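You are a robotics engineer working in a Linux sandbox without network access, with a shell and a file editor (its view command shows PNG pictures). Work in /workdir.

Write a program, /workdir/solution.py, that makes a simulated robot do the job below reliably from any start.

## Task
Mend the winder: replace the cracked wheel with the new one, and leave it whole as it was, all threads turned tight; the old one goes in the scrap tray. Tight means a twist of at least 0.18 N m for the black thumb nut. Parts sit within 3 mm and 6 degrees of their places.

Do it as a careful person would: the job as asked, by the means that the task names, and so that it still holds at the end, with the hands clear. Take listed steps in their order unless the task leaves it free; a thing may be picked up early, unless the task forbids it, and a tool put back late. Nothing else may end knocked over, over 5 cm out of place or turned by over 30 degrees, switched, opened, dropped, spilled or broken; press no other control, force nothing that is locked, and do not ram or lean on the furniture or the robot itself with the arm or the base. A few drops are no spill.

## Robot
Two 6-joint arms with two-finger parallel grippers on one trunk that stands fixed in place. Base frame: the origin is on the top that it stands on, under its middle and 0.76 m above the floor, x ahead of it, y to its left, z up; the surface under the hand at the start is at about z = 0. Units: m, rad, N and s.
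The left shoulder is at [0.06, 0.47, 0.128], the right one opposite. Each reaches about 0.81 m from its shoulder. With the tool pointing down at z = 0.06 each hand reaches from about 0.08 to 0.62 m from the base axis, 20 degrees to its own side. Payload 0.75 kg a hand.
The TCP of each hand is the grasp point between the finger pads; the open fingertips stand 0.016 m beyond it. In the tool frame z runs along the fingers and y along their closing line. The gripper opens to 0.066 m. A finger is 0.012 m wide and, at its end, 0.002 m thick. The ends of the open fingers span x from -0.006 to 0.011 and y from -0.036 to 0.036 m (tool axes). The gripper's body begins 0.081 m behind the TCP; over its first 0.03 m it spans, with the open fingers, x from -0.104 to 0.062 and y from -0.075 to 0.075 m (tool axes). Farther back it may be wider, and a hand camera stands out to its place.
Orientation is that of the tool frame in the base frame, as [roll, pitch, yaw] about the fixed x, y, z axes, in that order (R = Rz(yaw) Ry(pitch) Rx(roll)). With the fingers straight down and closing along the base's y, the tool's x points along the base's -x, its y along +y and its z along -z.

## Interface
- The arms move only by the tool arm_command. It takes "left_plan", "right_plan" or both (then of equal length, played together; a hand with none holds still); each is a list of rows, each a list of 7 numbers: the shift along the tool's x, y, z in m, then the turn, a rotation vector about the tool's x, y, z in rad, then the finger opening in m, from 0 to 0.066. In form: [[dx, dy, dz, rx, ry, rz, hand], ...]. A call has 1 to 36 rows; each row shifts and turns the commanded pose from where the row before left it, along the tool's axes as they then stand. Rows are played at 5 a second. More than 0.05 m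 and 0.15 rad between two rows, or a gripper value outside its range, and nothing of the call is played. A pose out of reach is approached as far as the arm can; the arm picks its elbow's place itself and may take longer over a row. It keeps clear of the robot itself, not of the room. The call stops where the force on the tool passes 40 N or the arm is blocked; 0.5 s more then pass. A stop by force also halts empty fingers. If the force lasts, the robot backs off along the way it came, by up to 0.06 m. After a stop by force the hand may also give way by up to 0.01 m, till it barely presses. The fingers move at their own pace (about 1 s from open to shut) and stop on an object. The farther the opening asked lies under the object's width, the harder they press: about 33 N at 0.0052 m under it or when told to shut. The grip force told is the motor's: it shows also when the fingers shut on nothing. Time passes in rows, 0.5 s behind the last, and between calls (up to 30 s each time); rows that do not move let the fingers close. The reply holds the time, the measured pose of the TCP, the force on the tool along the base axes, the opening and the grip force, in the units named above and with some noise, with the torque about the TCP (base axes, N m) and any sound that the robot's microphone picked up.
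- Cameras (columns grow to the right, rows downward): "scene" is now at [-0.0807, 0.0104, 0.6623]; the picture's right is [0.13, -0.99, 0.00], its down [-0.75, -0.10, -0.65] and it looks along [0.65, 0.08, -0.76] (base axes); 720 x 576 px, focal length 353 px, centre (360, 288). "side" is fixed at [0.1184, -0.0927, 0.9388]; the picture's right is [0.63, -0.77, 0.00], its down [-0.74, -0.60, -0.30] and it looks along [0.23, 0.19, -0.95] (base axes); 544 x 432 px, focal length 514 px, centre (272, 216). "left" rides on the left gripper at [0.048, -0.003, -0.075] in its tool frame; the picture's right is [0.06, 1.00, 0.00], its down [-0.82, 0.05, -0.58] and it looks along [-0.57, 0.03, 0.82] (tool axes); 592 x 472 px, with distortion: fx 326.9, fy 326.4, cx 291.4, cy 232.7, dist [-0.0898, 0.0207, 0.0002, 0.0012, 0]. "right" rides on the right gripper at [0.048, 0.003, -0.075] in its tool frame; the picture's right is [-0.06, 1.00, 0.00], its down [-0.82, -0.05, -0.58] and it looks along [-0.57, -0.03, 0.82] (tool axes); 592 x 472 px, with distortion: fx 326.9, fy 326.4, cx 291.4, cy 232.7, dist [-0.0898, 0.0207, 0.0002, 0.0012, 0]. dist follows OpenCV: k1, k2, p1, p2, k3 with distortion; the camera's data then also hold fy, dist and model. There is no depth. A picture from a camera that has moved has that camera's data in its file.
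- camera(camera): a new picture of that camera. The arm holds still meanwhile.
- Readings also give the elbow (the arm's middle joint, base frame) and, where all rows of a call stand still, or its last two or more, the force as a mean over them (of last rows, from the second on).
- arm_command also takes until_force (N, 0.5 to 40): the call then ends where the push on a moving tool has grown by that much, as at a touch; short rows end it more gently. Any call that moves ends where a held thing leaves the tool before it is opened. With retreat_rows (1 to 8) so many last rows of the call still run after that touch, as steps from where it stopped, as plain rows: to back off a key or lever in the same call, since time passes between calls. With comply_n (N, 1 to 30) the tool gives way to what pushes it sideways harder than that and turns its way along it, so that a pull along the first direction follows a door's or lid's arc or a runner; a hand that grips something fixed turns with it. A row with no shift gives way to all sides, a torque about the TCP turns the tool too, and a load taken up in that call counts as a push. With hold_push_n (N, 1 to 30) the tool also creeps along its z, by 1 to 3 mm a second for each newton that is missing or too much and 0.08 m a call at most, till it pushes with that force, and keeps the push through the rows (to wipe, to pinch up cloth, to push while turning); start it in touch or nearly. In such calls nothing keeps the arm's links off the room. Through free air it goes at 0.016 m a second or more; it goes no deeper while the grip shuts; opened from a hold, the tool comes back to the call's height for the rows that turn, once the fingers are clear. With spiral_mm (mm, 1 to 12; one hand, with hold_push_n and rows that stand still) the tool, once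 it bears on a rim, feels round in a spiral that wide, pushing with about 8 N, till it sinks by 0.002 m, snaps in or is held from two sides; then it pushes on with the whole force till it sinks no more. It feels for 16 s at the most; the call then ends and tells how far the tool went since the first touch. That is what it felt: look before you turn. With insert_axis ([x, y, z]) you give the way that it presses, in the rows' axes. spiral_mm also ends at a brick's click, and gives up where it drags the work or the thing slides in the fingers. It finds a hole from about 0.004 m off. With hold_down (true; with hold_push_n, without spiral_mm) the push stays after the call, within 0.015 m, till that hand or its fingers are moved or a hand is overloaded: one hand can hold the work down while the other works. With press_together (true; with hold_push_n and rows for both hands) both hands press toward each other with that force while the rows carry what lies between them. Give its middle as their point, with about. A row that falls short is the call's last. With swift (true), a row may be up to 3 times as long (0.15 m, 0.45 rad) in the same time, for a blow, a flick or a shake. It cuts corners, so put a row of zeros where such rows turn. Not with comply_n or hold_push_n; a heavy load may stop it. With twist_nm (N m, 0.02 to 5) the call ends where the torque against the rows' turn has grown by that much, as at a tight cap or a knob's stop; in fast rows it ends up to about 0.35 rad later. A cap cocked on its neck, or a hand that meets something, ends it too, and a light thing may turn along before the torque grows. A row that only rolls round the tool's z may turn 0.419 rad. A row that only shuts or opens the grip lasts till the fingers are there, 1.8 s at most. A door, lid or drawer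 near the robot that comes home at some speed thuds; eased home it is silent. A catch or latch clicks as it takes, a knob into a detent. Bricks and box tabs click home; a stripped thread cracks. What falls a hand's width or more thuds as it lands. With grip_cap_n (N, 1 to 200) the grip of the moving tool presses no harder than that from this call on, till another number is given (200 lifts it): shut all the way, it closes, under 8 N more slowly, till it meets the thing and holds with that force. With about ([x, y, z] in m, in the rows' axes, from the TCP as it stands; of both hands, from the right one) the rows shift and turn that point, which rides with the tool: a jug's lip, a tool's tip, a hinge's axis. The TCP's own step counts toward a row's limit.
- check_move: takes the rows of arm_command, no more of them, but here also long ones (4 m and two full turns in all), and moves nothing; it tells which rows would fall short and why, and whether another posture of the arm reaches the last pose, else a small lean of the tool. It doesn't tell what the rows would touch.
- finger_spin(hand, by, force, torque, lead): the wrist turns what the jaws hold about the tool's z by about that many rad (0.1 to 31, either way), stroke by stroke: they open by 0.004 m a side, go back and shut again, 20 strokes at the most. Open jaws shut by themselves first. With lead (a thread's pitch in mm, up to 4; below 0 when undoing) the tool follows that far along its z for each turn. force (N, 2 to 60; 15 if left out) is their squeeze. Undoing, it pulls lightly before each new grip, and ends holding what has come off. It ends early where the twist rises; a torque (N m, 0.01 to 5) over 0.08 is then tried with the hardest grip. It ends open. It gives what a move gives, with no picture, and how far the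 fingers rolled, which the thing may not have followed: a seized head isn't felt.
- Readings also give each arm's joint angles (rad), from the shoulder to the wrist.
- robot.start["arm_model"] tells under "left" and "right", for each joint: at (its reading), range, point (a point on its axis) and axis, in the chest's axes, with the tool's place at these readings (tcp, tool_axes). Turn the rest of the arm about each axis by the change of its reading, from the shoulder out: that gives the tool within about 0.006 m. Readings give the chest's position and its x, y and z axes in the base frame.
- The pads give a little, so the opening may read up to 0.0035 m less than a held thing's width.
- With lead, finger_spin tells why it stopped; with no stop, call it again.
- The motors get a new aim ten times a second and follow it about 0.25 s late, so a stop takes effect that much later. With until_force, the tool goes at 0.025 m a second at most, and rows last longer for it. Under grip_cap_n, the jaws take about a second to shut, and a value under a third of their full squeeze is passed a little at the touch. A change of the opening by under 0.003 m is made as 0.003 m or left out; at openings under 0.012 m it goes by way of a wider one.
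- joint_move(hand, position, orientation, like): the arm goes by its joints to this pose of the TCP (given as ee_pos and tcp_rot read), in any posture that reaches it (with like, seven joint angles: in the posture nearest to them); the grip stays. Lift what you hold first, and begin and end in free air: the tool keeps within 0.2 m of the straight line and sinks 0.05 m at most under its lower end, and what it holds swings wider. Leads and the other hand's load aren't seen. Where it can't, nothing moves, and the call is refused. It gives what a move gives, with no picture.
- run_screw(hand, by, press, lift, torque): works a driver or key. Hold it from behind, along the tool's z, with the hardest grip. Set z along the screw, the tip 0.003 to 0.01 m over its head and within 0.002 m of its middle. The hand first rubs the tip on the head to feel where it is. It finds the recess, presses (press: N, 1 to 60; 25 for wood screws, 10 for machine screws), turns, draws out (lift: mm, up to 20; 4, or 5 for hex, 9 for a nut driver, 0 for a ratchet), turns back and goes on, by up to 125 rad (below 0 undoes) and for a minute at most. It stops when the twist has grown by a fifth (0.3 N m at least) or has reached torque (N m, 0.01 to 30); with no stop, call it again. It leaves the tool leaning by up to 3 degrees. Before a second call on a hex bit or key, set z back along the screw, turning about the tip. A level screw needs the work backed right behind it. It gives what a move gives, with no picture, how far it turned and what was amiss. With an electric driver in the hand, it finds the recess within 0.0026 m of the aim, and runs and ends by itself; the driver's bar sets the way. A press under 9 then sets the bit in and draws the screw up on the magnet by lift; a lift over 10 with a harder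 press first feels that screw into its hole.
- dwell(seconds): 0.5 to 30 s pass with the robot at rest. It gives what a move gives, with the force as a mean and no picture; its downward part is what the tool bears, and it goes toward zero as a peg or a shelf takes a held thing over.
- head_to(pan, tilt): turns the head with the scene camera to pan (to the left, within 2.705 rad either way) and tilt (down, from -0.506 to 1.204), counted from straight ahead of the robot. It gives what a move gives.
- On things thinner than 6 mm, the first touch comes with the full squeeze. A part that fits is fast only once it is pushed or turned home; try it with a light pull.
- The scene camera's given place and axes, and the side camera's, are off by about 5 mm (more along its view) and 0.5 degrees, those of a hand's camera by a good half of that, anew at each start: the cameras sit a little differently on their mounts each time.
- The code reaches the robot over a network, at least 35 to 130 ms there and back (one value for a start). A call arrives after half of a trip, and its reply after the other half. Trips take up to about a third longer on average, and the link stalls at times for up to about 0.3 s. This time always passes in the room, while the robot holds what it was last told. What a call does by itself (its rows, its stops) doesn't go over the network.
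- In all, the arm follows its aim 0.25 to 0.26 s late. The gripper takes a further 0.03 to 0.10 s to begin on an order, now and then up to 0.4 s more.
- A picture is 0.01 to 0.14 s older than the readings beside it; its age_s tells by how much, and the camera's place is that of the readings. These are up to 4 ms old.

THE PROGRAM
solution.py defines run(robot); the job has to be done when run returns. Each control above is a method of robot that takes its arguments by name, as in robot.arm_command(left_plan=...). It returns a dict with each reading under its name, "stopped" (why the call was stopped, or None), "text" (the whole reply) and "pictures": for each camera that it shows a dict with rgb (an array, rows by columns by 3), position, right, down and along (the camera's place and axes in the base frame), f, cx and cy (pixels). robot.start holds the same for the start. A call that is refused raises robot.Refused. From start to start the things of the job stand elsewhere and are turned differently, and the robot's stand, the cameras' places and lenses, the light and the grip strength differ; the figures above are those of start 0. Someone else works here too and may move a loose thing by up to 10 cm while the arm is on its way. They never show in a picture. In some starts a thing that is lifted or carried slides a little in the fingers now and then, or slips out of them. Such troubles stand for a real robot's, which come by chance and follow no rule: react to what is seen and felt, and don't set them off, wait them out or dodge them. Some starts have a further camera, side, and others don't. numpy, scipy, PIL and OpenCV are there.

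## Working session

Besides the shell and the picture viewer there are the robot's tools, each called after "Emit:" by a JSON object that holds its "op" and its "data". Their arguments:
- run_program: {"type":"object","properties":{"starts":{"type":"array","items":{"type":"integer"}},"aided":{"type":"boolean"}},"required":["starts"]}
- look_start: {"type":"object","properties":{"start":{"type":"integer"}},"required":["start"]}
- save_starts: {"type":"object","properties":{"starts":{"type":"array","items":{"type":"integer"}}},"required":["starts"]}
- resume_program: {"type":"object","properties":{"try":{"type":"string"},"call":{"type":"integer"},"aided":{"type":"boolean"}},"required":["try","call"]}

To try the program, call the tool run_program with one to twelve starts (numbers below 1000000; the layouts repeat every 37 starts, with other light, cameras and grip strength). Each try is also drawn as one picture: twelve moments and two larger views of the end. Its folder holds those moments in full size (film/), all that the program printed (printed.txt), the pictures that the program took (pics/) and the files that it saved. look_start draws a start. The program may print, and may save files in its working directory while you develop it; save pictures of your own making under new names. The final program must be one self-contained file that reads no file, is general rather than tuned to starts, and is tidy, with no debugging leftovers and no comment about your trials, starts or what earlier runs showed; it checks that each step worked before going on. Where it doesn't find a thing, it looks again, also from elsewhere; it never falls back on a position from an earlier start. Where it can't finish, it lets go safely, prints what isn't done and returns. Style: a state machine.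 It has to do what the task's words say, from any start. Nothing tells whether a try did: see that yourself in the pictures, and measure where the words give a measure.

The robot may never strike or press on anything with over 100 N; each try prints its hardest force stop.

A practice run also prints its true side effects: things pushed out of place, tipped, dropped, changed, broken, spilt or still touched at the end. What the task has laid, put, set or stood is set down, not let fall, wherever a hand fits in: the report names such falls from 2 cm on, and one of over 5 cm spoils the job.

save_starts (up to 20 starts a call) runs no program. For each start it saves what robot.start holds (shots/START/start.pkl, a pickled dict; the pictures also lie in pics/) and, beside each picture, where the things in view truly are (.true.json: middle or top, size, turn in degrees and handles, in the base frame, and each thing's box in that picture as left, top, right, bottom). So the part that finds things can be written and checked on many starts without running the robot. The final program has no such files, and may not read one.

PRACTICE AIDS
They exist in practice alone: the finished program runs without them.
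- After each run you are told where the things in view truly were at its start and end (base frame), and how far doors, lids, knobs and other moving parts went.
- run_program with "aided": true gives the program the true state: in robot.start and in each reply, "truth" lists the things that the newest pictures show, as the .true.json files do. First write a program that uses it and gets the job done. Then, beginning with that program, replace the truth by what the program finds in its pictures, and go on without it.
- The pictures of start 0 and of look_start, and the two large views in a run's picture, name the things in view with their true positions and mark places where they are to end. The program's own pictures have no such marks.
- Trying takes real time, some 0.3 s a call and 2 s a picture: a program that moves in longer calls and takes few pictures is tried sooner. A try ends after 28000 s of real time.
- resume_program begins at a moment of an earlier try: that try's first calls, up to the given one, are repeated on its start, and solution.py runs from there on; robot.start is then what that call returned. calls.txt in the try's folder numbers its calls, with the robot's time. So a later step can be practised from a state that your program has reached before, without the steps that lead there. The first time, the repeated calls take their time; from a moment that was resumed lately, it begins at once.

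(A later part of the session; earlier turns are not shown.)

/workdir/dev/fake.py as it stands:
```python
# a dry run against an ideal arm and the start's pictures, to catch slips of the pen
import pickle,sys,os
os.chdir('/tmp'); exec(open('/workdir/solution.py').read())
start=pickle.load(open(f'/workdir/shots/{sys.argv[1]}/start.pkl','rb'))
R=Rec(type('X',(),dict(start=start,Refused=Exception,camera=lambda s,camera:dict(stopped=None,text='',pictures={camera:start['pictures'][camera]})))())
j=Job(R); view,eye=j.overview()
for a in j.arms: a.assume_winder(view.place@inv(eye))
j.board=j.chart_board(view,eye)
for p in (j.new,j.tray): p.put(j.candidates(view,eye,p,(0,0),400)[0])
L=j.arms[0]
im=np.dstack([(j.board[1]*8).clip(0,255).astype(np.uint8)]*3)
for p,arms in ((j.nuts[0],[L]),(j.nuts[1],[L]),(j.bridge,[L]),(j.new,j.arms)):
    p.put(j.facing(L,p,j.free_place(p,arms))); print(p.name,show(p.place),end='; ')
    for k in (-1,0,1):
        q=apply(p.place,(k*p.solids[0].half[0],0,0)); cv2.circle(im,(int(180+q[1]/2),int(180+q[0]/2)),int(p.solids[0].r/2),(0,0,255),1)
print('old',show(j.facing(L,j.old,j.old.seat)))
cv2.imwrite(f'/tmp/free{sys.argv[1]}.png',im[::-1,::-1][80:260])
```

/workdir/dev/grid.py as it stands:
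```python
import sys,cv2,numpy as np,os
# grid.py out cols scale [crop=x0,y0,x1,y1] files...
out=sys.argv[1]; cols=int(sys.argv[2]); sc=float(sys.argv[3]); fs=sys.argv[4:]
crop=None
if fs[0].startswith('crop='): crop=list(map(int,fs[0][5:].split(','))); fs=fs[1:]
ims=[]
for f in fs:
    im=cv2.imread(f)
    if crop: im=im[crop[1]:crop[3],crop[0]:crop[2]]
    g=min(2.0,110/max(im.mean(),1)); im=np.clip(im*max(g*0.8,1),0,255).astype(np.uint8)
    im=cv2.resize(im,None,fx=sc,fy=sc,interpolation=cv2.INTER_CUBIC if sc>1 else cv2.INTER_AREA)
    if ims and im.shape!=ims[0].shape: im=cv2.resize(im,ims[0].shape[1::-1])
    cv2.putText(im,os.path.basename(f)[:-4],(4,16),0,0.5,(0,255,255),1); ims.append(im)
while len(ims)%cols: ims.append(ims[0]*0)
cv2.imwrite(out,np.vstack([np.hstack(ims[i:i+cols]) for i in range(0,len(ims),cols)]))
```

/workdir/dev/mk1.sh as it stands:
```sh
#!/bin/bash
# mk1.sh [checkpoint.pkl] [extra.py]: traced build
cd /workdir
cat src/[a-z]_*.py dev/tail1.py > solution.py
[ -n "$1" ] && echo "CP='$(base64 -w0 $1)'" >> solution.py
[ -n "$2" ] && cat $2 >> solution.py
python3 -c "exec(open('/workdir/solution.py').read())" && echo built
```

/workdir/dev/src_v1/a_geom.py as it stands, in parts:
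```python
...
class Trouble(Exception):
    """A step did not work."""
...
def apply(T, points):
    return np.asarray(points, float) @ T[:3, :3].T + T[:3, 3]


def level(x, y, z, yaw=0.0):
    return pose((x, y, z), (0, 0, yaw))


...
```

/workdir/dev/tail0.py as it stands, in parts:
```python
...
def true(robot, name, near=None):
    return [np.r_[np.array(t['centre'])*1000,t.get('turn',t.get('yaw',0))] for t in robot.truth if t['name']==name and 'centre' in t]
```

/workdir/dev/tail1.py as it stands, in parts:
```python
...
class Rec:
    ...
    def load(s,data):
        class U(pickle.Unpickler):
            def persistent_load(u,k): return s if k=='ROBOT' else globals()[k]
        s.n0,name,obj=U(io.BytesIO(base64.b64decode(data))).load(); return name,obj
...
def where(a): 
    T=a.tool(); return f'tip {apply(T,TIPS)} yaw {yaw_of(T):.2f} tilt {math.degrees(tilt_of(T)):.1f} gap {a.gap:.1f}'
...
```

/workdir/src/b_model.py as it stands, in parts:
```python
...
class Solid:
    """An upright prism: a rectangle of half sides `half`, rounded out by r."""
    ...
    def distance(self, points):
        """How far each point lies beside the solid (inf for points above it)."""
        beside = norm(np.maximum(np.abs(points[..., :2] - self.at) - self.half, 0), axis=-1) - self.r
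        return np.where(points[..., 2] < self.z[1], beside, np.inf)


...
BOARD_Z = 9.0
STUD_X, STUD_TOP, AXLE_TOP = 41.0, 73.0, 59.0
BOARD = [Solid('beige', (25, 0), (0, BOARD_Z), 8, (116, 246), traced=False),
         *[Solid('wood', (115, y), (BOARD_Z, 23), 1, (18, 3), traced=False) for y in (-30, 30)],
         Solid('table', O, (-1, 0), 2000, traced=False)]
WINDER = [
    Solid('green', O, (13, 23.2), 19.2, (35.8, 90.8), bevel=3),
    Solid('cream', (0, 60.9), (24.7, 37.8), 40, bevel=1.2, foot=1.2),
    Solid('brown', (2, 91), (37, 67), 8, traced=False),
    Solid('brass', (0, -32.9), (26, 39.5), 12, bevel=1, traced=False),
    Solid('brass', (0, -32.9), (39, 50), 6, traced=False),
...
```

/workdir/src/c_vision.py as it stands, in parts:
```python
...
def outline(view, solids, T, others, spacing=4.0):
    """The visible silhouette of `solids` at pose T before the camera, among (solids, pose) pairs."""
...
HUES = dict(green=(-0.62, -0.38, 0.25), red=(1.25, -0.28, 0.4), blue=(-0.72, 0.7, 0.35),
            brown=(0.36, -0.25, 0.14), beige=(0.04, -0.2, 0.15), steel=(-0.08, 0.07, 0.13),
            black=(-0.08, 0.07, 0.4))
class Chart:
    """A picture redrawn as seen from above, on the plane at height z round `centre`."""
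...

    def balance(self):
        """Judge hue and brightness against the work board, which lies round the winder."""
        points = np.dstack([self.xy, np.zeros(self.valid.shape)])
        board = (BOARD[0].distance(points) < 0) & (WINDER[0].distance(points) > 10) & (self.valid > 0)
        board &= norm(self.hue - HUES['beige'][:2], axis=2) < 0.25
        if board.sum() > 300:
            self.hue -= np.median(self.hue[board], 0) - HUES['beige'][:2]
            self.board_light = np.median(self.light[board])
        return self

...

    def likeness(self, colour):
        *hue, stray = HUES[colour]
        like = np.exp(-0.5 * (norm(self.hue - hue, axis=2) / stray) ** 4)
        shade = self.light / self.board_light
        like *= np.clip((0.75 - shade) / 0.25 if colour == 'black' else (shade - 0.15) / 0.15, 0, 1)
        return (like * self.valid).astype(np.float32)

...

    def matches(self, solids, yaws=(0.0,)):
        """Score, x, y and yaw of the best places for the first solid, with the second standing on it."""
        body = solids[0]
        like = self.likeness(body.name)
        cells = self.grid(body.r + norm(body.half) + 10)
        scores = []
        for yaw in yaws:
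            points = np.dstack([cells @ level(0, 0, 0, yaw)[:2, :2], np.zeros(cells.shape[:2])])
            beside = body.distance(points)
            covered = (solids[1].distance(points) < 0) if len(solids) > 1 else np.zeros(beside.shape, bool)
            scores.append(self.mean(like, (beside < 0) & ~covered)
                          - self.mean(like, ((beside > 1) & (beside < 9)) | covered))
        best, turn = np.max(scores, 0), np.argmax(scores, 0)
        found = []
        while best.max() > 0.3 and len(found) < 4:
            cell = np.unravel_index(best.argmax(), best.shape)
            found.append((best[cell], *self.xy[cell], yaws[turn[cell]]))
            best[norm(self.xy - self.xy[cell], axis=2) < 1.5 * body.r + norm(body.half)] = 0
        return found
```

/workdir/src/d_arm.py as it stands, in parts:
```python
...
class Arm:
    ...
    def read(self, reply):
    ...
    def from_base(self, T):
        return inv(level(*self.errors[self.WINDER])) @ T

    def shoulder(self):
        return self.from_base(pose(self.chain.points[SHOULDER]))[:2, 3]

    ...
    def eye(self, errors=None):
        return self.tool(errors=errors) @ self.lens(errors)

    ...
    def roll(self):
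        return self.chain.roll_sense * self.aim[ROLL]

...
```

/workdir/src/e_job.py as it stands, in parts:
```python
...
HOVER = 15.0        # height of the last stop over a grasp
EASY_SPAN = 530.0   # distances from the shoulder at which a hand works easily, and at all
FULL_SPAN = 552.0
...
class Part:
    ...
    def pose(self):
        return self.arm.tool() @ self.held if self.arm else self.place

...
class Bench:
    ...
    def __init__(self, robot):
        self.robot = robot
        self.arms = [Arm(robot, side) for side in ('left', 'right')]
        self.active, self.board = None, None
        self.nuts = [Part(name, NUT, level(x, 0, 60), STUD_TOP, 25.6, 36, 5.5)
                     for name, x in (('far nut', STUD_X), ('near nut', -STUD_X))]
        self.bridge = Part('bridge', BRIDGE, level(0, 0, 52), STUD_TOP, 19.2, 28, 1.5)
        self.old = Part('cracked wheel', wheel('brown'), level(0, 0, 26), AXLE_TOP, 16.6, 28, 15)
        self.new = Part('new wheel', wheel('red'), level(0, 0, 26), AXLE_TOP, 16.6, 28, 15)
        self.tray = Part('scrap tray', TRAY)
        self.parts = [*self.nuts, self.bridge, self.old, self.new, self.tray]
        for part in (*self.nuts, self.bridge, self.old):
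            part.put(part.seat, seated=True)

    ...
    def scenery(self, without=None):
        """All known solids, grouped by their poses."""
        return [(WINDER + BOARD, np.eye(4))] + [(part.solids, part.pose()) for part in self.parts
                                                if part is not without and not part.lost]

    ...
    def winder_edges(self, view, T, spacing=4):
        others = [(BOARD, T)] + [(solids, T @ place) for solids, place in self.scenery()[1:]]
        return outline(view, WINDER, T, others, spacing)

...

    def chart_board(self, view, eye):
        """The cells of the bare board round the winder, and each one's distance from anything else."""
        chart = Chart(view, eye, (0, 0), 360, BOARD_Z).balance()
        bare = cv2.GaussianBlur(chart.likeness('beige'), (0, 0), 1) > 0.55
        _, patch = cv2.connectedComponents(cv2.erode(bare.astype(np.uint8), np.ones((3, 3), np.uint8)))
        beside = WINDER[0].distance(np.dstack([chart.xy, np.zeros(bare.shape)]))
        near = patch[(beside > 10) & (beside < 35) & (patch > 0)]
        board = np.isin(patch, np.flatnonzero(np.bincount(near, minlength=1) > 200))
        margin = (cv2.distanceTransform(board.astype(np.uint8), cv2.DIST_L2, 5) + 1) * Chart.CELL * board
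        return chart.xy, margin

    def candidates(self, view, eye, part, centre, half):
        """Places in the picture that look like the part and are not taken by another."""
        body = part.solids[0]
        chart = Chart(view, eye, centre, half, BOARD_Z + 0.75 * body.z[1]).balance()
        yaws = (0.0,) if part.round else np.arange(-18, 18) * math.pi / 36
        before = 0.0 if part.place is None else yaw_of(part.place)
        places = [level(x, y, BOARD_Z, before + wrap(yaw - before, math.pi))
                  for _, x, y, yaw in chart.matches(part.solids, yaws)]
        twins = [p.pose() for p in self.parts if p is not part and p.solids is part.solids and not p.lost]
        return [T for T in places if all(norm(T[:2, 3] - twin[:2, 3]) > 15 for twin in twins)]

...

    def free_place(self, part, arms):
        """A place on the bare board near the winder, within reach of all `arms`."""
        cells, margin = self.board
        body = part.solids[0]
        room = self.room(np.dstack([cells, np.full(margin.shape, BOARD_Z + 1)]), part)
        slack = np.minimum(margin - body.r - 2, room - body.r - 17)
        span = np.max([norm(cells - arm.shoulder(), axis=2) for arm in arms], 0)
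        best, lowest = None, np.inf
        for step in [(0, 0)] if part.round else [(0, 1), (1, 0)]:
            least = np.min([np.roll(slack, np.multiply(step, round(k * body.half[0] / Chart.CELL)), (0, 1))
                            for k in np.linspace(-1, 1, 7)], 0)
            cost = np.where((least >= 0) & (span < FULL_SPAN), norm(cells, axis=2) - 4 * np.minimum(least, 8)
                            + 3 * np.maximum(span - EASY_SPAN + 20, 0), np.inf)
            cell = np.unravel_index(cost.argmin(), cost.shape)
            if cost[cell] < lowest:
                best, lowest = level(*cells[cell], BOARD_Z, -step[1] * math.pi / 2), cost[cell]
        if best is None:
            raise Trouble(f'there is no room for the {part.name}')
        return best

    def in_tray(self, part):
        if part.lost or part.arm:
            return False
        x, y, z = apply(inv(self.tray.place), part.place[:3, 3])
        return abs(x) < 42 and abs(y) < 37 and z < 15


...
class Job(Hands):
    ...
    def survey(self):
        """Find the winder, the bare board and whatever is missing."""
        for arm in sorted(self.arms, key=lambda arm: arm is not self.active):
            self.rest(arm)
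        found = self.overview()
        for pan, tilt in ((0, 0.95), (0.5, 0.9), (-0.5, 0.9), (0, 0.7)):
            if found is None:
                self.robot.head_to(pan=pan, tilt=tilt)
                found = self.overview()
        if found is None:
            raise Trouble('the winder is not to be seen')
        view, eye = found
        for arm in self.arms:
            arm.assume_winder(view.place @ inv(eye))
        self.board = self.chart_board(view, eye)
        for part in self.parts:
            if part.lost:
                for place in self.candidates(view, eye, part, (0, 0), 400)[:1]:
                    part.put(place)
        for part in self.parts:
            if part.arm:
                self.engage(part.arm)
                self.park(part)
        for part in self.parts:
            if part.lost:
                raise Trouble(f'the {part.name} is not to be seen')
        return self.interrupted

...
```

View /workdir/dev/a.png

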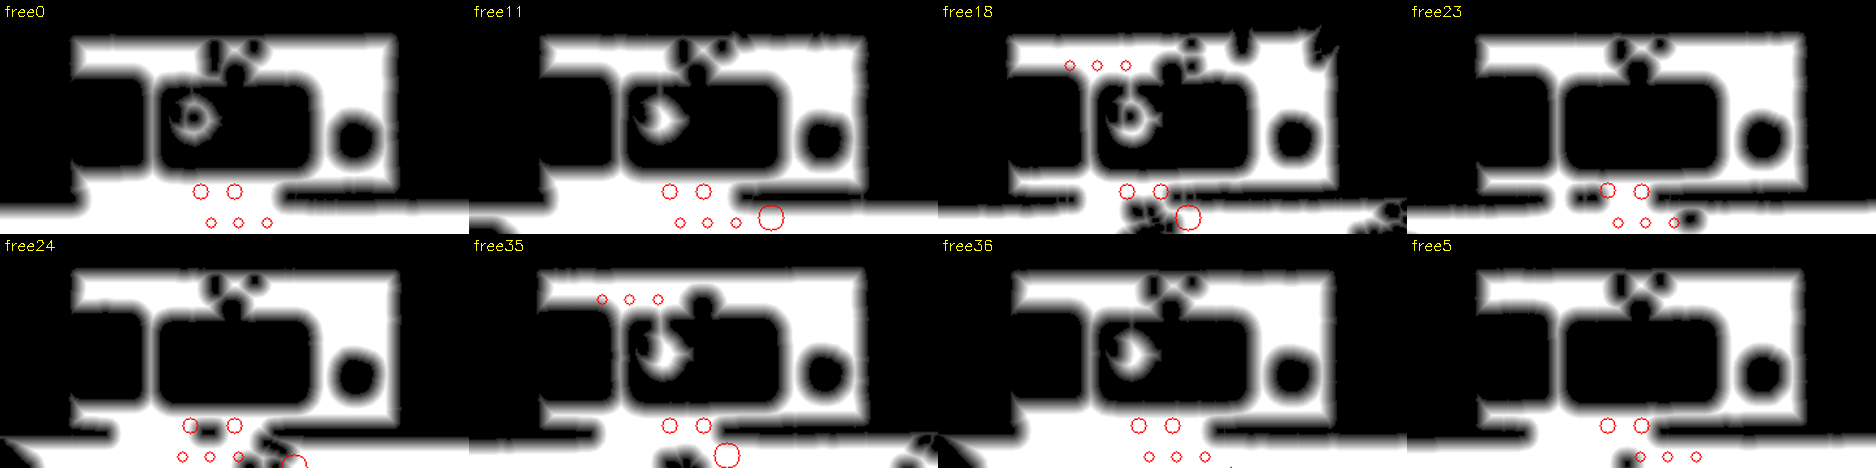

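```bash
cd /workdir; python3 - <<'E'
s=open('src/b_model.py').read()
a=s.index("BOARD = ["); b=s.index("WINDER = [")
s=s[:a]+'''BOARD = [Solid('beige', O, (0, BOARD_Z), 8, (116, 246), traced=False),
         *[Solid('wood', (90, y), (BOARD_Z, 23), 1, (18, 3), traced=False) for y in (-30, 30)],
         Solid('table', O, (-1, 0), 2000, traced=False)]
'''+s[b:]
open('src/b_model.py','w').write(s)
s=open('src/c_vision.py').read()
a=s.index("    def balance(self):"); b=s.index("        board &= norm")
s=s[:a]+'''    def beside(self, solid, place):
        return solid.distance(apply(inv(place), np.dstack([self.xy, np.full(self.valid.shape, place[2, 3])])))

    def balance(self, place):
        """Judge hue and brightness against the work board, which lies at `place`."""
        board = (self.beside(BOARD[0], place) < 0) & (self.beside(WINDER[0], np.eye(4)) > 10) & (self.valid > 0)
'''+s[b:]
s=s.replace("def matches(self, solids, yaws=(0.0,)):","def matches(self, solids, yaws, least=0.3):").replace("best.max() > 0.3 and","best.max() > least and")
s=s.replace("beige=(0.04, -0.2, 0.15)","beige=(0.04, -0.2, 0.12)")
open('src/c_vision.py','w').write(s)
s=open('src/e_job.py').read()
a=s.index("    def chart_board("); b=s.index("    def candidates(")
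s=s[:a]+'''    def chart_board(self, view, eye):
        """Find the board, and how far each of its cells is from its rim and from anything on it."""
        chart = Chart(view, eye, (0, 0), 380, BOARD_Z).balance(self.board)
        for _, x, y, yaw in chart.matches(BOARD, np.arange(-10, 11) * 0.025, least=0.1)[:1]:
            self.board = level(x, y, 0, yaw)
        bare = cv2.GaussianBlur(chart.likeness('beige', 1.4), (0, 0), 1) > 0.5
        bare |= chart.beside(BOARD[0], self.board) > -5
        margin = cv2.distanceTransform(bare.astype(np.uint8), cv2.DIST_L2, 5) * Chart.CELL
        self.bare = chart.xy, np.minimum(margin, -chart.beside(BOARD[0], self.board))

'''+s[b:]
s=s.replace("self.active, self.board = None, None","self.active, self.board, self.bare = None, np.eye(4), None")
s=s.replace("""        return [(WINDER + BOARD, np.eye(4))] + [(part.solids, part.pose()) for part in self.parts
                                                if part is not without and not part.lost]""","""        return [(WINDER, np.eye(4)), (BOARD, self.board)] + [
            (part.solids, part.pose()) for part in self.parts if part is not without and not part.lost]""")
s=s.replace("""        others = [(BOARD, T)] + [(solids, T @ place) for solids, place in self.scenery()[1:]]
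        return outline(view, WINDER, T, others, spacing)""","""        return outline(view, WINDER, T, [(solids, T @ place) for solids, place in self.scenery()[1:]], spacing)""")
s=s.replace("0.75 * body.z[1]).balance()","0.75 * body.z[1]).balance(self.board)")
s=s.replace("cells, margin = self.board","cells, margin = self.bare").replace("self.board = self.chart_board(view, eye)","self.chart_board(view, eye)")
s=s.replace("slack = np.minimum(margin - body.r - 2, room - body.r - 17)","slack = np.minimum(margin - body.r - 1, room - body.r - 16)")
open('src/e_job.py','w').write(s)
s=open('src/c_vision.py').read()
s=s.replace("def likeness(self, colour):","def likeness(self, colour, leeway=1.0):").replace("axis=2) / stray) ** 4)","axis=2) / stray / leeway) ** 4)")
open('src/c_vision.py','w').write(s)
E
sed -i 's/j.board=j.chart_board(view,eye)/j.chart_board(view,eye); print(show(j.board),end=" ")/; s/j.board\[1\]/j.bare[1]/; s/(int(180+q\[1\]\/2),int(180+q\[0\]\/2))/(int(190+q[1]\/2),int(190+q[0]\/2))/; s/\[80:260\]/[90:270]/' dev/fake.py
dev/mk1.sh; for n in 0 5 11 18 23 24 35 36; do python3 dev/fake.py $n; done; python3 dev/grid.py dev/a.png 4 1.2 /tmp/free*.png
```

```text
built
[26.  0.  0.]/-0.00 [26.  0.  0.]/-0.00 [26.  0.  0.]/-0.00 [28. -2.  0.]/0.03 [26. -2.  0.]/-0.00 [24. -2.  0.]/-0.00 [26.  0.  0.]/-0.00 [28.  0.  0.]/-0.00 Traceback (most recent call last):
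  File "/workdir/dev/fake.py", line 13, in <module>
    p.put(j.facing(L,p,j.free_place(p,arms))); print(p.name,show(p.place),end='; ')
                       ~~~~~~~~~~~~^^^^^^^^
  File "<string>", line 1401, in g
  File "<string>", line 955, in free_place
Trouble: there is no room for the far nut
Traceback (most recent call last):
  File "/workdir/dev/fake.py", line 13, in <module>
    p.put(j.facing(L,p,j.free_place(p,arms))); print(p.name,show(p.place),end='; ')
                       ~~~~~~~~~~~~^^^^^^^^
  File "<string>", line 1401, in g
  File "<string>", line 955, in free_place
Trouble: there is no room for the far nut
Traceback (most recent call last):
  File "/workdir/dev/fake.py", line 13, in <module>
    p.put(j.facing(L,p,j.free_place(p,arms))); print(p.name,show(p.place),end='; ')
                       ~~~~~~~~~~~~^^^^^^^^
  File "<string>", line 1401, in g
  File "<string>", line 955, in free_place
Trouble: there is no room for the far nut
Traceback (most recent call last):
  File "/workdir/dev/fake.py", line 13, in <module>
    p.put(j.facing(L,p,j.free_place(p,arms))); print(p.name,show(p.place),end='; ')
                       ~~~~~~~~~~~~^^^^^^^^
  File "<string>", line 1401, in g
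  File "<string>", line 955, in free_place
Trouble: there is no room for the far nut
Traceback (most recent call last):
  File "/workdir/dev/fake.py", line 13, in <module>
    p.put(j.facing(L,p,j.free_place(p,arms))); print(p.name,show(p.place),end='; ')
                       ~~~~~~~~~~~~^^^^^^^^
  File "<string>", line 1401, in g
  File "<string>", line 955, in free_place
Trouble: there is no room for the far nut
Traceback (most recent call last):
  File "/workdir/dev/fake.py", line 13, in <module>
    p.put(j.facing(L,p,j.free_place(p,arms))); print(p.name,show(p.place),end='; ')
                       ~~~~~~~~~~~~^^^^^^^^
  File "<string>", line 1401, in g
  File "<string>", line 955, in free_place
Trouble: there is no room for the far nut
Traceback (most recent call last):
  File "/workdir/dev/fake.py", line 13, in <module>
    p.put(j.facing(L,p,j.free_place(p,arms))); print(p.name,show(p.place),end='; ')
                       ~~~~~~~~~~~~^^^^^^^^
  File "<string>", line 1401, in g
  File "<string>", line 955, in free_place
Trouble: there is no room for the far nut
Traceback (most recent call last):
  File "/workdir/dev/fake.py", line 13, in <module>
    p.put(j.facing(L,p,j.free_place(p,arms))); print(p.name,show(p.place),end='; ')
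                       ~~~~~~~~~~~~^^^^^^^^
  File "<string>", line 1401, in g
  File "<string>", line 955, in free_place
Trouble: there is no room for the far nut
```

View /workdir/dev/a.png

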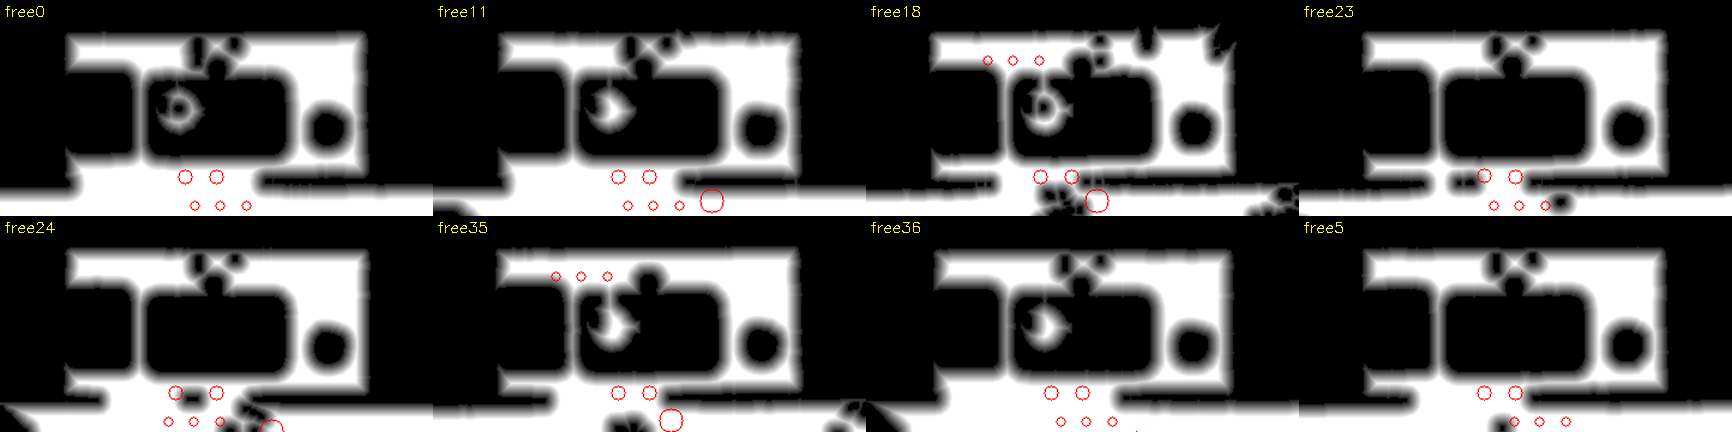

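```bash
cd /workdir; python3 - <<'E'
s=open('src/b_model.py').read()
s=s.replace("""        beside = norm(np.maximum(np.abs(points[..., :2] - self.at) - self.half, 0), axis=-1) - self.r
""","""        out = np.abs(points[..., :2] - self.at) - self.half
        beside = norm(np.maximum(out, 0), axis=-1) + np.minimum(out.max(-1), 0) - self.r
""")
open('src/b_model.py','w').write(s)
E
dev/mk1.sh; for n in 0 5 11 18 23 24 35 36; do python3 dev/fake.py $n 2>&1 | tail -1; done; python3 dev/grid.py dev/a.png 4 1.2 /tmp/free*.png
```

```text
built
Trouble: there is no room for the new wheel
Trouble: there is no room for the new wheel
[26.  0.  0.]/-0.00 far nut [94. 72.  9.]/0.79; near nut [ 86. 122.   9.]/0.79; bridge [-84.   0.   9.]/-1.57; new wheel [ -76. -130.    9.]/-1.96; old [ 0.  0. 26.]/-1.57
Trouble: there is no room for the new wheel
Trouble: there is no room for the new wheel
Trouble: there is no room for the new wheel
Trouble: there is no room for the new wheel
Trouble: there is no room for the new wheel
```

View /workdir/dev/a.png

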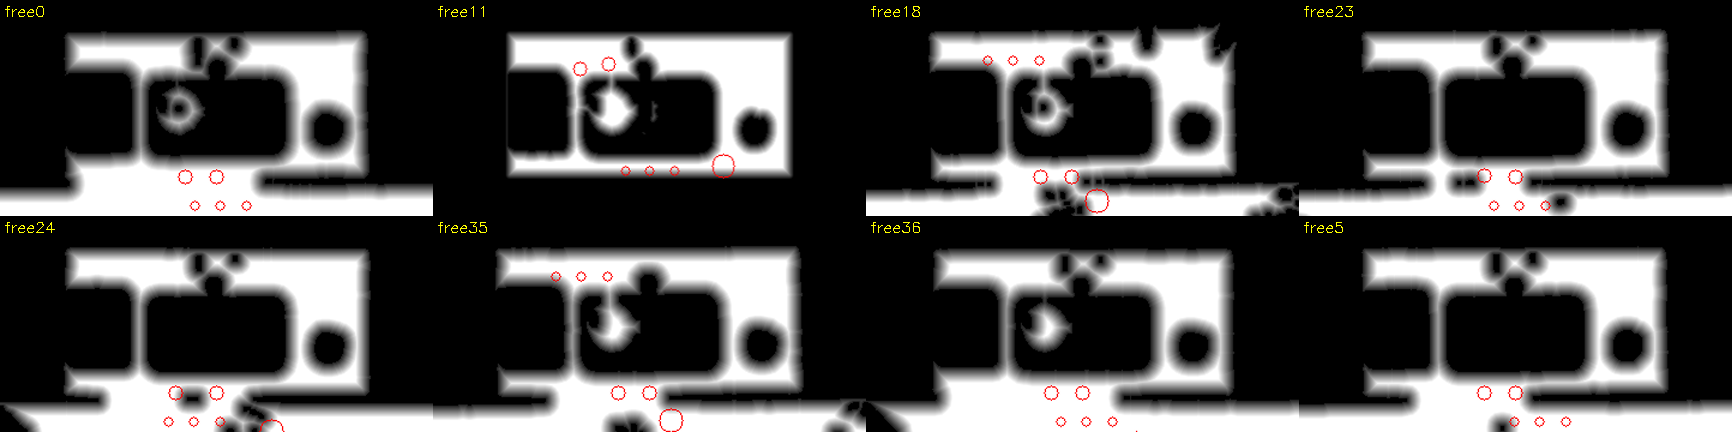

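```bash
cd /workdir; python3 - <<'E'
s=open('src/e_job.py').read()
a=s.index("    def free_place("); b=s.index("    def in_tray(")
s=s[:a]+'''    def free_place(self, part, arms):
        """A place on the bare board near the winder, within reach of all `arms`."""
        cells, margin = self.bare
        body = part.solids[0]
        room = self.room(np.dstack([cells, np.full(margin.shape, BOARD_Z + 1)]), part)
        slack = np.minimum(2 * (margin - body.r + 6), room - body.r - (4 if part.round else 14))
        span, widest = (np.max([norm(cells - arm.shoulder(), axis=2) for arm in group], 0)
                        for group in (arms, self.arms))
        # What both arms reach is kept free for passing things from one to the other.
        toll = 150 * (widest < FULL_SPAN + 25) + 3 * np.maximum(span - EASY_SPAN, 0)
        toll = np.where(span < FULL_SPAN, toll, np.inf)
        options = []
        for way in [(0, 0)] if part.round else [(0, 1), (1, 0)]:
            shifts = [np.multiply(way, round(k * body.half[0] / Chart.CELL)) for k in np.linspace(-1, 1, 7)]
            least = np.min([np.roll(slack, shift, (0, 1)) for shift in shifts], 0)
            cost = norm(cells, axis=2) + np.max([np.roll(toll, shift, (0, 1)) for shift in shifts], 0)
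            cost = np.where(least >= 0, cost - 6 * np.minimum(least, 22), np.inf)
            cell = np.unravel_index(cost.argmin(), cost.shape)
            options.append((cost[cell], *cells[cell], -way[1] * math.pi / 2))
        cost, x, y, yaw = min(options)
        if np.isinf(cost):
            raise Trouble(f'there is no room for the {part.name}')
        return level(x, y, BOARD_Z, yaw)

'''+s[b:]
s=s.replace("EASY_SPAN = 530.0 ","EASY_SPAN = 510.0 ")
open('src/e_job.py','w').write(s)
E
dev/mk1.sh; for n in 0 5 11 18 23 24 35 36; do python3 dev/fake.py $n 2>&1 | tail -1; done; python3 dev/grid.py dev/a.png 4 1.2 /tmp/free*.png
```

```text
built
[26.  0.  0.]/-0.00 far nut [ 92. 108.   9.]/0.79; near nut [-80. 124.   9.]/1.57; bridge [134. 194.   9.]/-1.57; new wheel [-82.   0.   9.]/3.14; old [ 0.  0. 26.]/-1.57
[26.  0.  0.]/-0.00 far nut [96. 74.  9.]/0.79; near nut [ 88. 126.   9.]/0.79; bridge [-88. 136.   9.]/-1.57; new wheel [-82.   0.   9.]/3.14; old [ 0.  0. 26.]/-1.57
[26.  0.  0.]/-0.00 far nut [96. 74.  9.]/0.79; near nut [-84.   0.   9.]/3.14; bridge [-88.  92.   9.]/-1.57; new wheel [ -80. -112.    9.]/-2.36; old [ 0.  0. 26.]/-1.57
[28. -2.  0.]/0.03 far nut [ 92. 108.   9.]/0.79; near nut [-82. 124.   9.]/1.57; bridge [130. 196.   9.]/-1.57; new wheel [-80.   0.   9.]/3.14; old [ 0.  0. 26.]/-1.57
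[26. -2.  0.]/-0.00 far nut [96. 72.  9.]/0.79; near nut [-84.  24.   9.]/2.75; bridge [104. 176.   9.]/-1.57; new wheel [-82. -50.   9.]/-2.75; old [ 0.  0. 26.]/-1.57
[24. -2.  0.]/-0.00 far nut [96. 72.  9.]/0.79; near nut [-82. 126.   9.]/2.36; bridge [106. 176.   9.]/-1.57; new wheel [-84. -14.   9.]/3.14; old [ 0.  0. 26.]/-1.57
[26.  0.  0.]/-0.00 far nut [94. 94.  9.]/0.79; near nut [-80. 126.   9.]/1.57; bridge [114. 194.   9.]/-1.57; new wheel [-82.   0.   9.]/3.14; old [ 0.  0. 26.]/-1.57
[28.  0.  0.]/-0.00 far nut [96. 74.  9.]/0.79; near nut [ 94. 128.   9.]/0.79; bridge [-88.  92.   9.]/-1.57; new wheel [-80. -24.   9.]/-2.75; old [ 0.  0. 26.]/-1.57
```

View /workdir/dev/a.png

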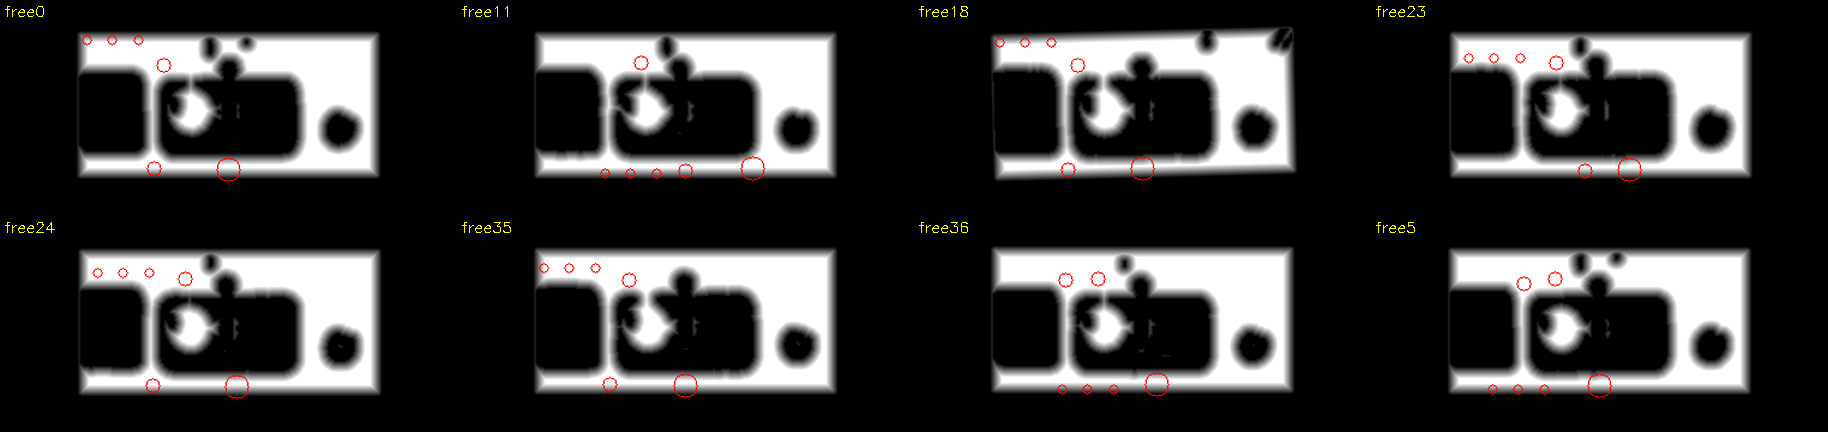

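```bash
cd /workdir; python3 - <<'E'
import json,glob,numpy as np
rows=[]
for n in range(37):
    T={}
    for f in glob.glob(f'shots/{n}/pics/*.true.json'):
        for t in json.load(open(f))['things']:
            if 'centre' in t and 'size' in t: T[t['name']]=t
    W=np.array(T['bobbin winder']['centre'])*1000; t=T['leaflet']; c=np.array(t['centre'])*1000; a=np.radians(t['yaw']); s=np.array(t['size'])*1000
    R=np.array([[np.cos(a),-np.sin(a)],[np.sin(a),np.cos(a)]]); cs=np.array([c[:2]+R@(s[:2]/2*k) for k in ((1,1),(1,-1),(-1,1),(-1,-1))])-W[:2]
    cs=cs[np.argsort(cs[:,0])][:2]
    rows.append(f"{n}:{cs.round().astype(int).tolist()}")
    names=set(T)
print(' '.join(rows)); print(names)
E
python3 dev/grid.py dev/a.png 3 1.0 crop=100,60,720,430 shots/{1,6,11,23,24,30}/pics/000_scene.png
```

```text
Traceback (most recent call last):
  File "<stdin>", line 8, in <module>
KeyError: 'leaflet'
```

View /workdir/dev/a.png

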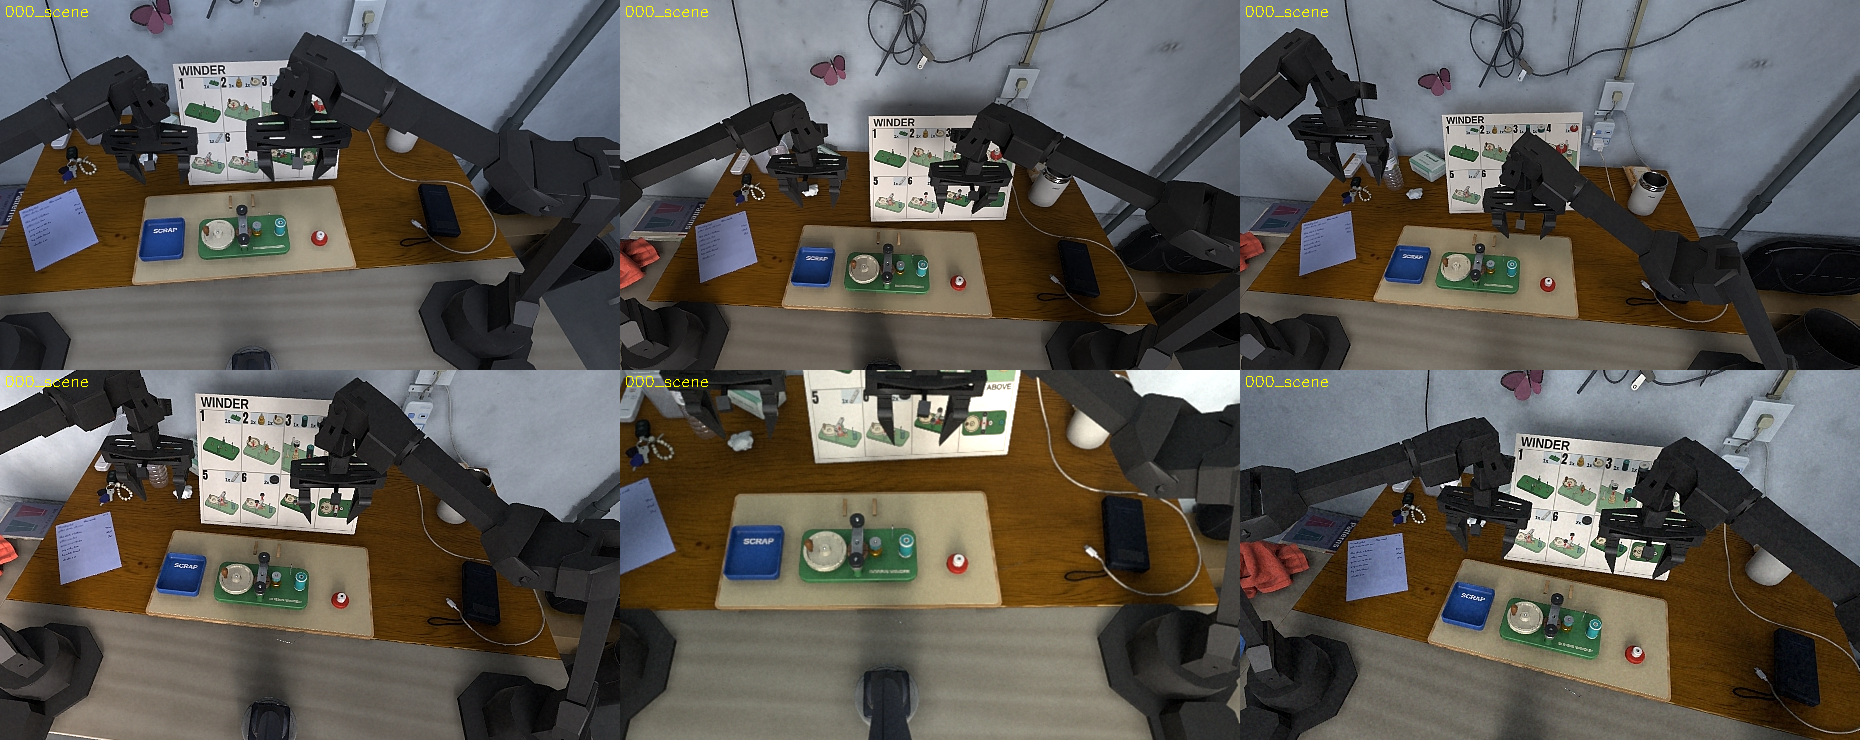

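```bash
cd /workdir; python3 - <<'E'
import json,glob,numpy as np
rows=[]
for n in range(37):
    T={}
    for f in glob.glob(f'shots/{n}/pics/*.true.json'):
        for t in json.load(open(f))['things']:
            if 'centre' in t and 'size' in t: T[t['name']]=t
    if 'leaflet' not in T: rows.append(f'{n}:none'); continue
    W=np.array(T['bobbin winder']['centre'])*1000; t=T['leaflet']; c=np.array(t['centre'])*1000; a=np.radians(t['yaw']); s=np.array(t['size'])*1000
    R=np.array([[np.cos(a),-np.sin(a)],[np.sin(a),np.cos(a)]]); cs=np.array([c[:2]+R@(s[:2]/2*k) for k in ((1,1),(1,-1),(-1,1),(-1,-1))])-W[:2]
    cs=cs[np.argsort(cs[:,0])][:2]
    rows.append(f"{n}:{cs.round().astype(int).tolist()}".replace(' ',''))
print(' '.join(rows))
E
python3 dev/grid.py dev/a.png 2 1.0 runs/010_start0/film/$(ls runs/010_start0/film | sed -n 4p) shots/0/pics/000_side.png
```

```text
0:[[174,-254],[268,155]] 1:[[183,-276],[190,144]] 2:[[215,125],[222,-295]] 3:[[181,-246],[247,169]] 4:[[192,-261],[279,149]] 5:[[197,-289],[241,129]] 6:[[182,56],[211,-363]] 7:[[204,98],[270,-317]] 8:[[184,123],[285,-284]] 9:none 10:[[207,-308],[236,111]] 11:[[226,132],[277,-285]] 12:[[211,127],[277,-288]] 13:[[197,139],[204,-281]] 14:none 15:[[222,131],[281,-285]] 16:[[189,-254],[255,161]] 17:[[207,-306],[214,114]] 18:[[185,-245],[192,175]] 19:[[190,-239],[219,180]] 20:[[221,118],[272,-299]] 21:[[213,-307],[249,112]] 22:[[212,-298],[219,122]] 23:[[192,193],[199,-227]] 24:[[239,99],[261,-321]] 25:[[213,88],[235,-332]] 26:[[192,-346],[192,74]] 27:[[253,131],[268,-289]] 28:[[206,-233],[228,187]] 29:[[172,-303],[238,112]] 30:[[185,158],[221,-261]] 31:[[185,-264],[258,150]] 32:none 33:[[208,134],[223,-286]] 34:[[209,-259],[231,161]] 35:[[236,-315],[236,105]] 36:[[254,-247],[269,173]]
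```

View /workdir/dev/a.png

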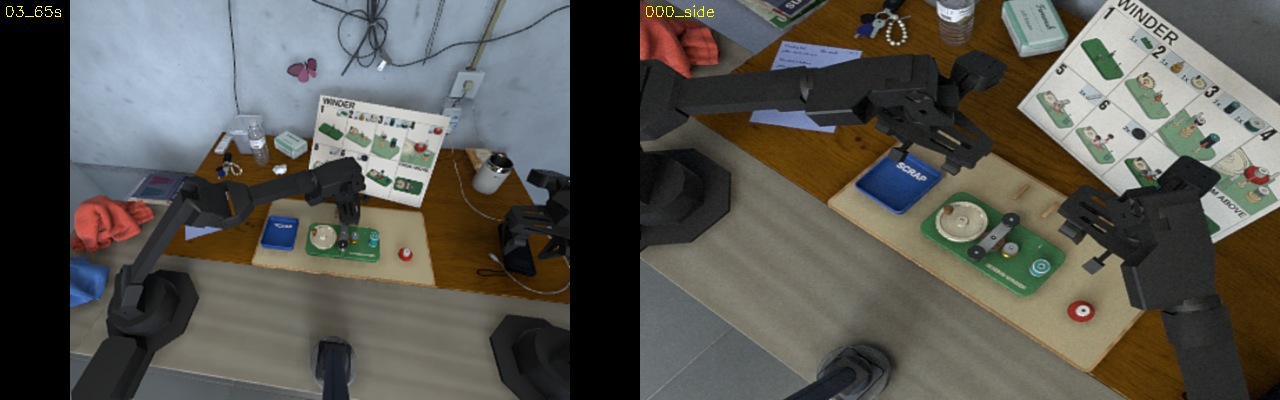

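```bash
cd /workdir; python3 - <<'E'
s=open('src/e_job.py').read()
s=s.replace("""        # What both arms reach is kept free for passing things from one to the other.
        toll = 150 * (widest < FULL_SPAN + 25) + 3 * np.maximum(span - EASY_SPAN, 0)
        toll = np.where(span < FULL_SPAN, toll, np.inf)
""","""        # What both arms reach is kept free for passing things on, and the far rim for the hand's width.
        far = (cells - self.board[:2, 3]) @ arms[0].from_base(np.eye(4))[:2, 0]
        toll = 150 * (widest < FULL_SPAN + 25) + 3 * np.maximum(span - EASY_SPAN, 0) + 4 * np.maximum(far - 55, 0)
        toll = np.where(span < FULL_SPAN, toll, np.inf)
""")
open('src/e_job.py','w').write(s)
E
dev/mk1.sh; for n in 0 5 11 18 23 24 35 36; do python3 dev/fake.py $n 2>&1 | tail -1; done
```

```text
built
[26.  0.  0.]/-0.00 far nut [-80. 124.   9.]/1.57; near nut [ 84. 122.   9.]/0.79; bridge [-88.  34.   9.]/-1.57; new wheel [-82. -46.   9.]/-2.75; old [ 0.  0. 26.]/-1.57
[26.  0.  0.]/-0.00 far nut [-80. 126.   9.]/2.36; near nut [ 84. 122.   9.]/0.79; bridge [-88.  14.   9.]/-1.57; new wheel [-82. -66.   9.]/-2.36; old [ 0.  0. 26.]/-1.57
[26.  0.  0.]/-0.00 far nut [-84.   0.   9.]/3.14; near nut [-84.  44.   9.]/0.79; bridge [-88. 154.   9.]/-1.57; new wheel [ -80. -112.    9.]/-2.36; old [ 0.  0. 26.]/-1.57
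[28. -2.  0.]/0.03 far nut [-82. 124.   9.]/1.57; near nut [ 84. 122.   9.]/0.79; bridge [-88.  34.   9.]/-1.57; new wheel [-80. -44.   9.]/-2.75; old [ 0.  0. 26.]/-1.57
[26. -2.  0.]/-0.00 far nut [-84.  24.   9.]/2.75; near nut [-80. 126.   9.]/1.57; bridge [80. 94.  9.]/-1.57; new wheel [-82. -50.   9.]/-2.75; old [ 0.  0. 26.]/-1.57
[24. -2.  0.]/-0.00 far nut [-82. 126.   9.]/2.36; near nut [-86.  56.   9.]/2.75; bridge [104. 122.   9.]/-1.57; new wheel [-84. -14.   9.]/3.14; old [ 0.  0. 26.]/-1.57
[26.  0.  0.]/-0.00 far nut [-80. 126.   9.]/1.57; near nut [-84.  72.   9.]/2.75; bridge [102. 144.   9.]/-1.57; new wheel [-82.   0.   9.]/3.14; old [ 0.  0. 26.]/-1.57
[28.  0.  0.]/-0.00 far nut [94. 74.  9.]/0.79; near nut [-82.  46.   9.]/2.75; bridge [-86. 156.   9.]/-1.57; new wheel [-80. -24.   9.]/-2.75; old [ 0.  0. 26.]/-1.57
```

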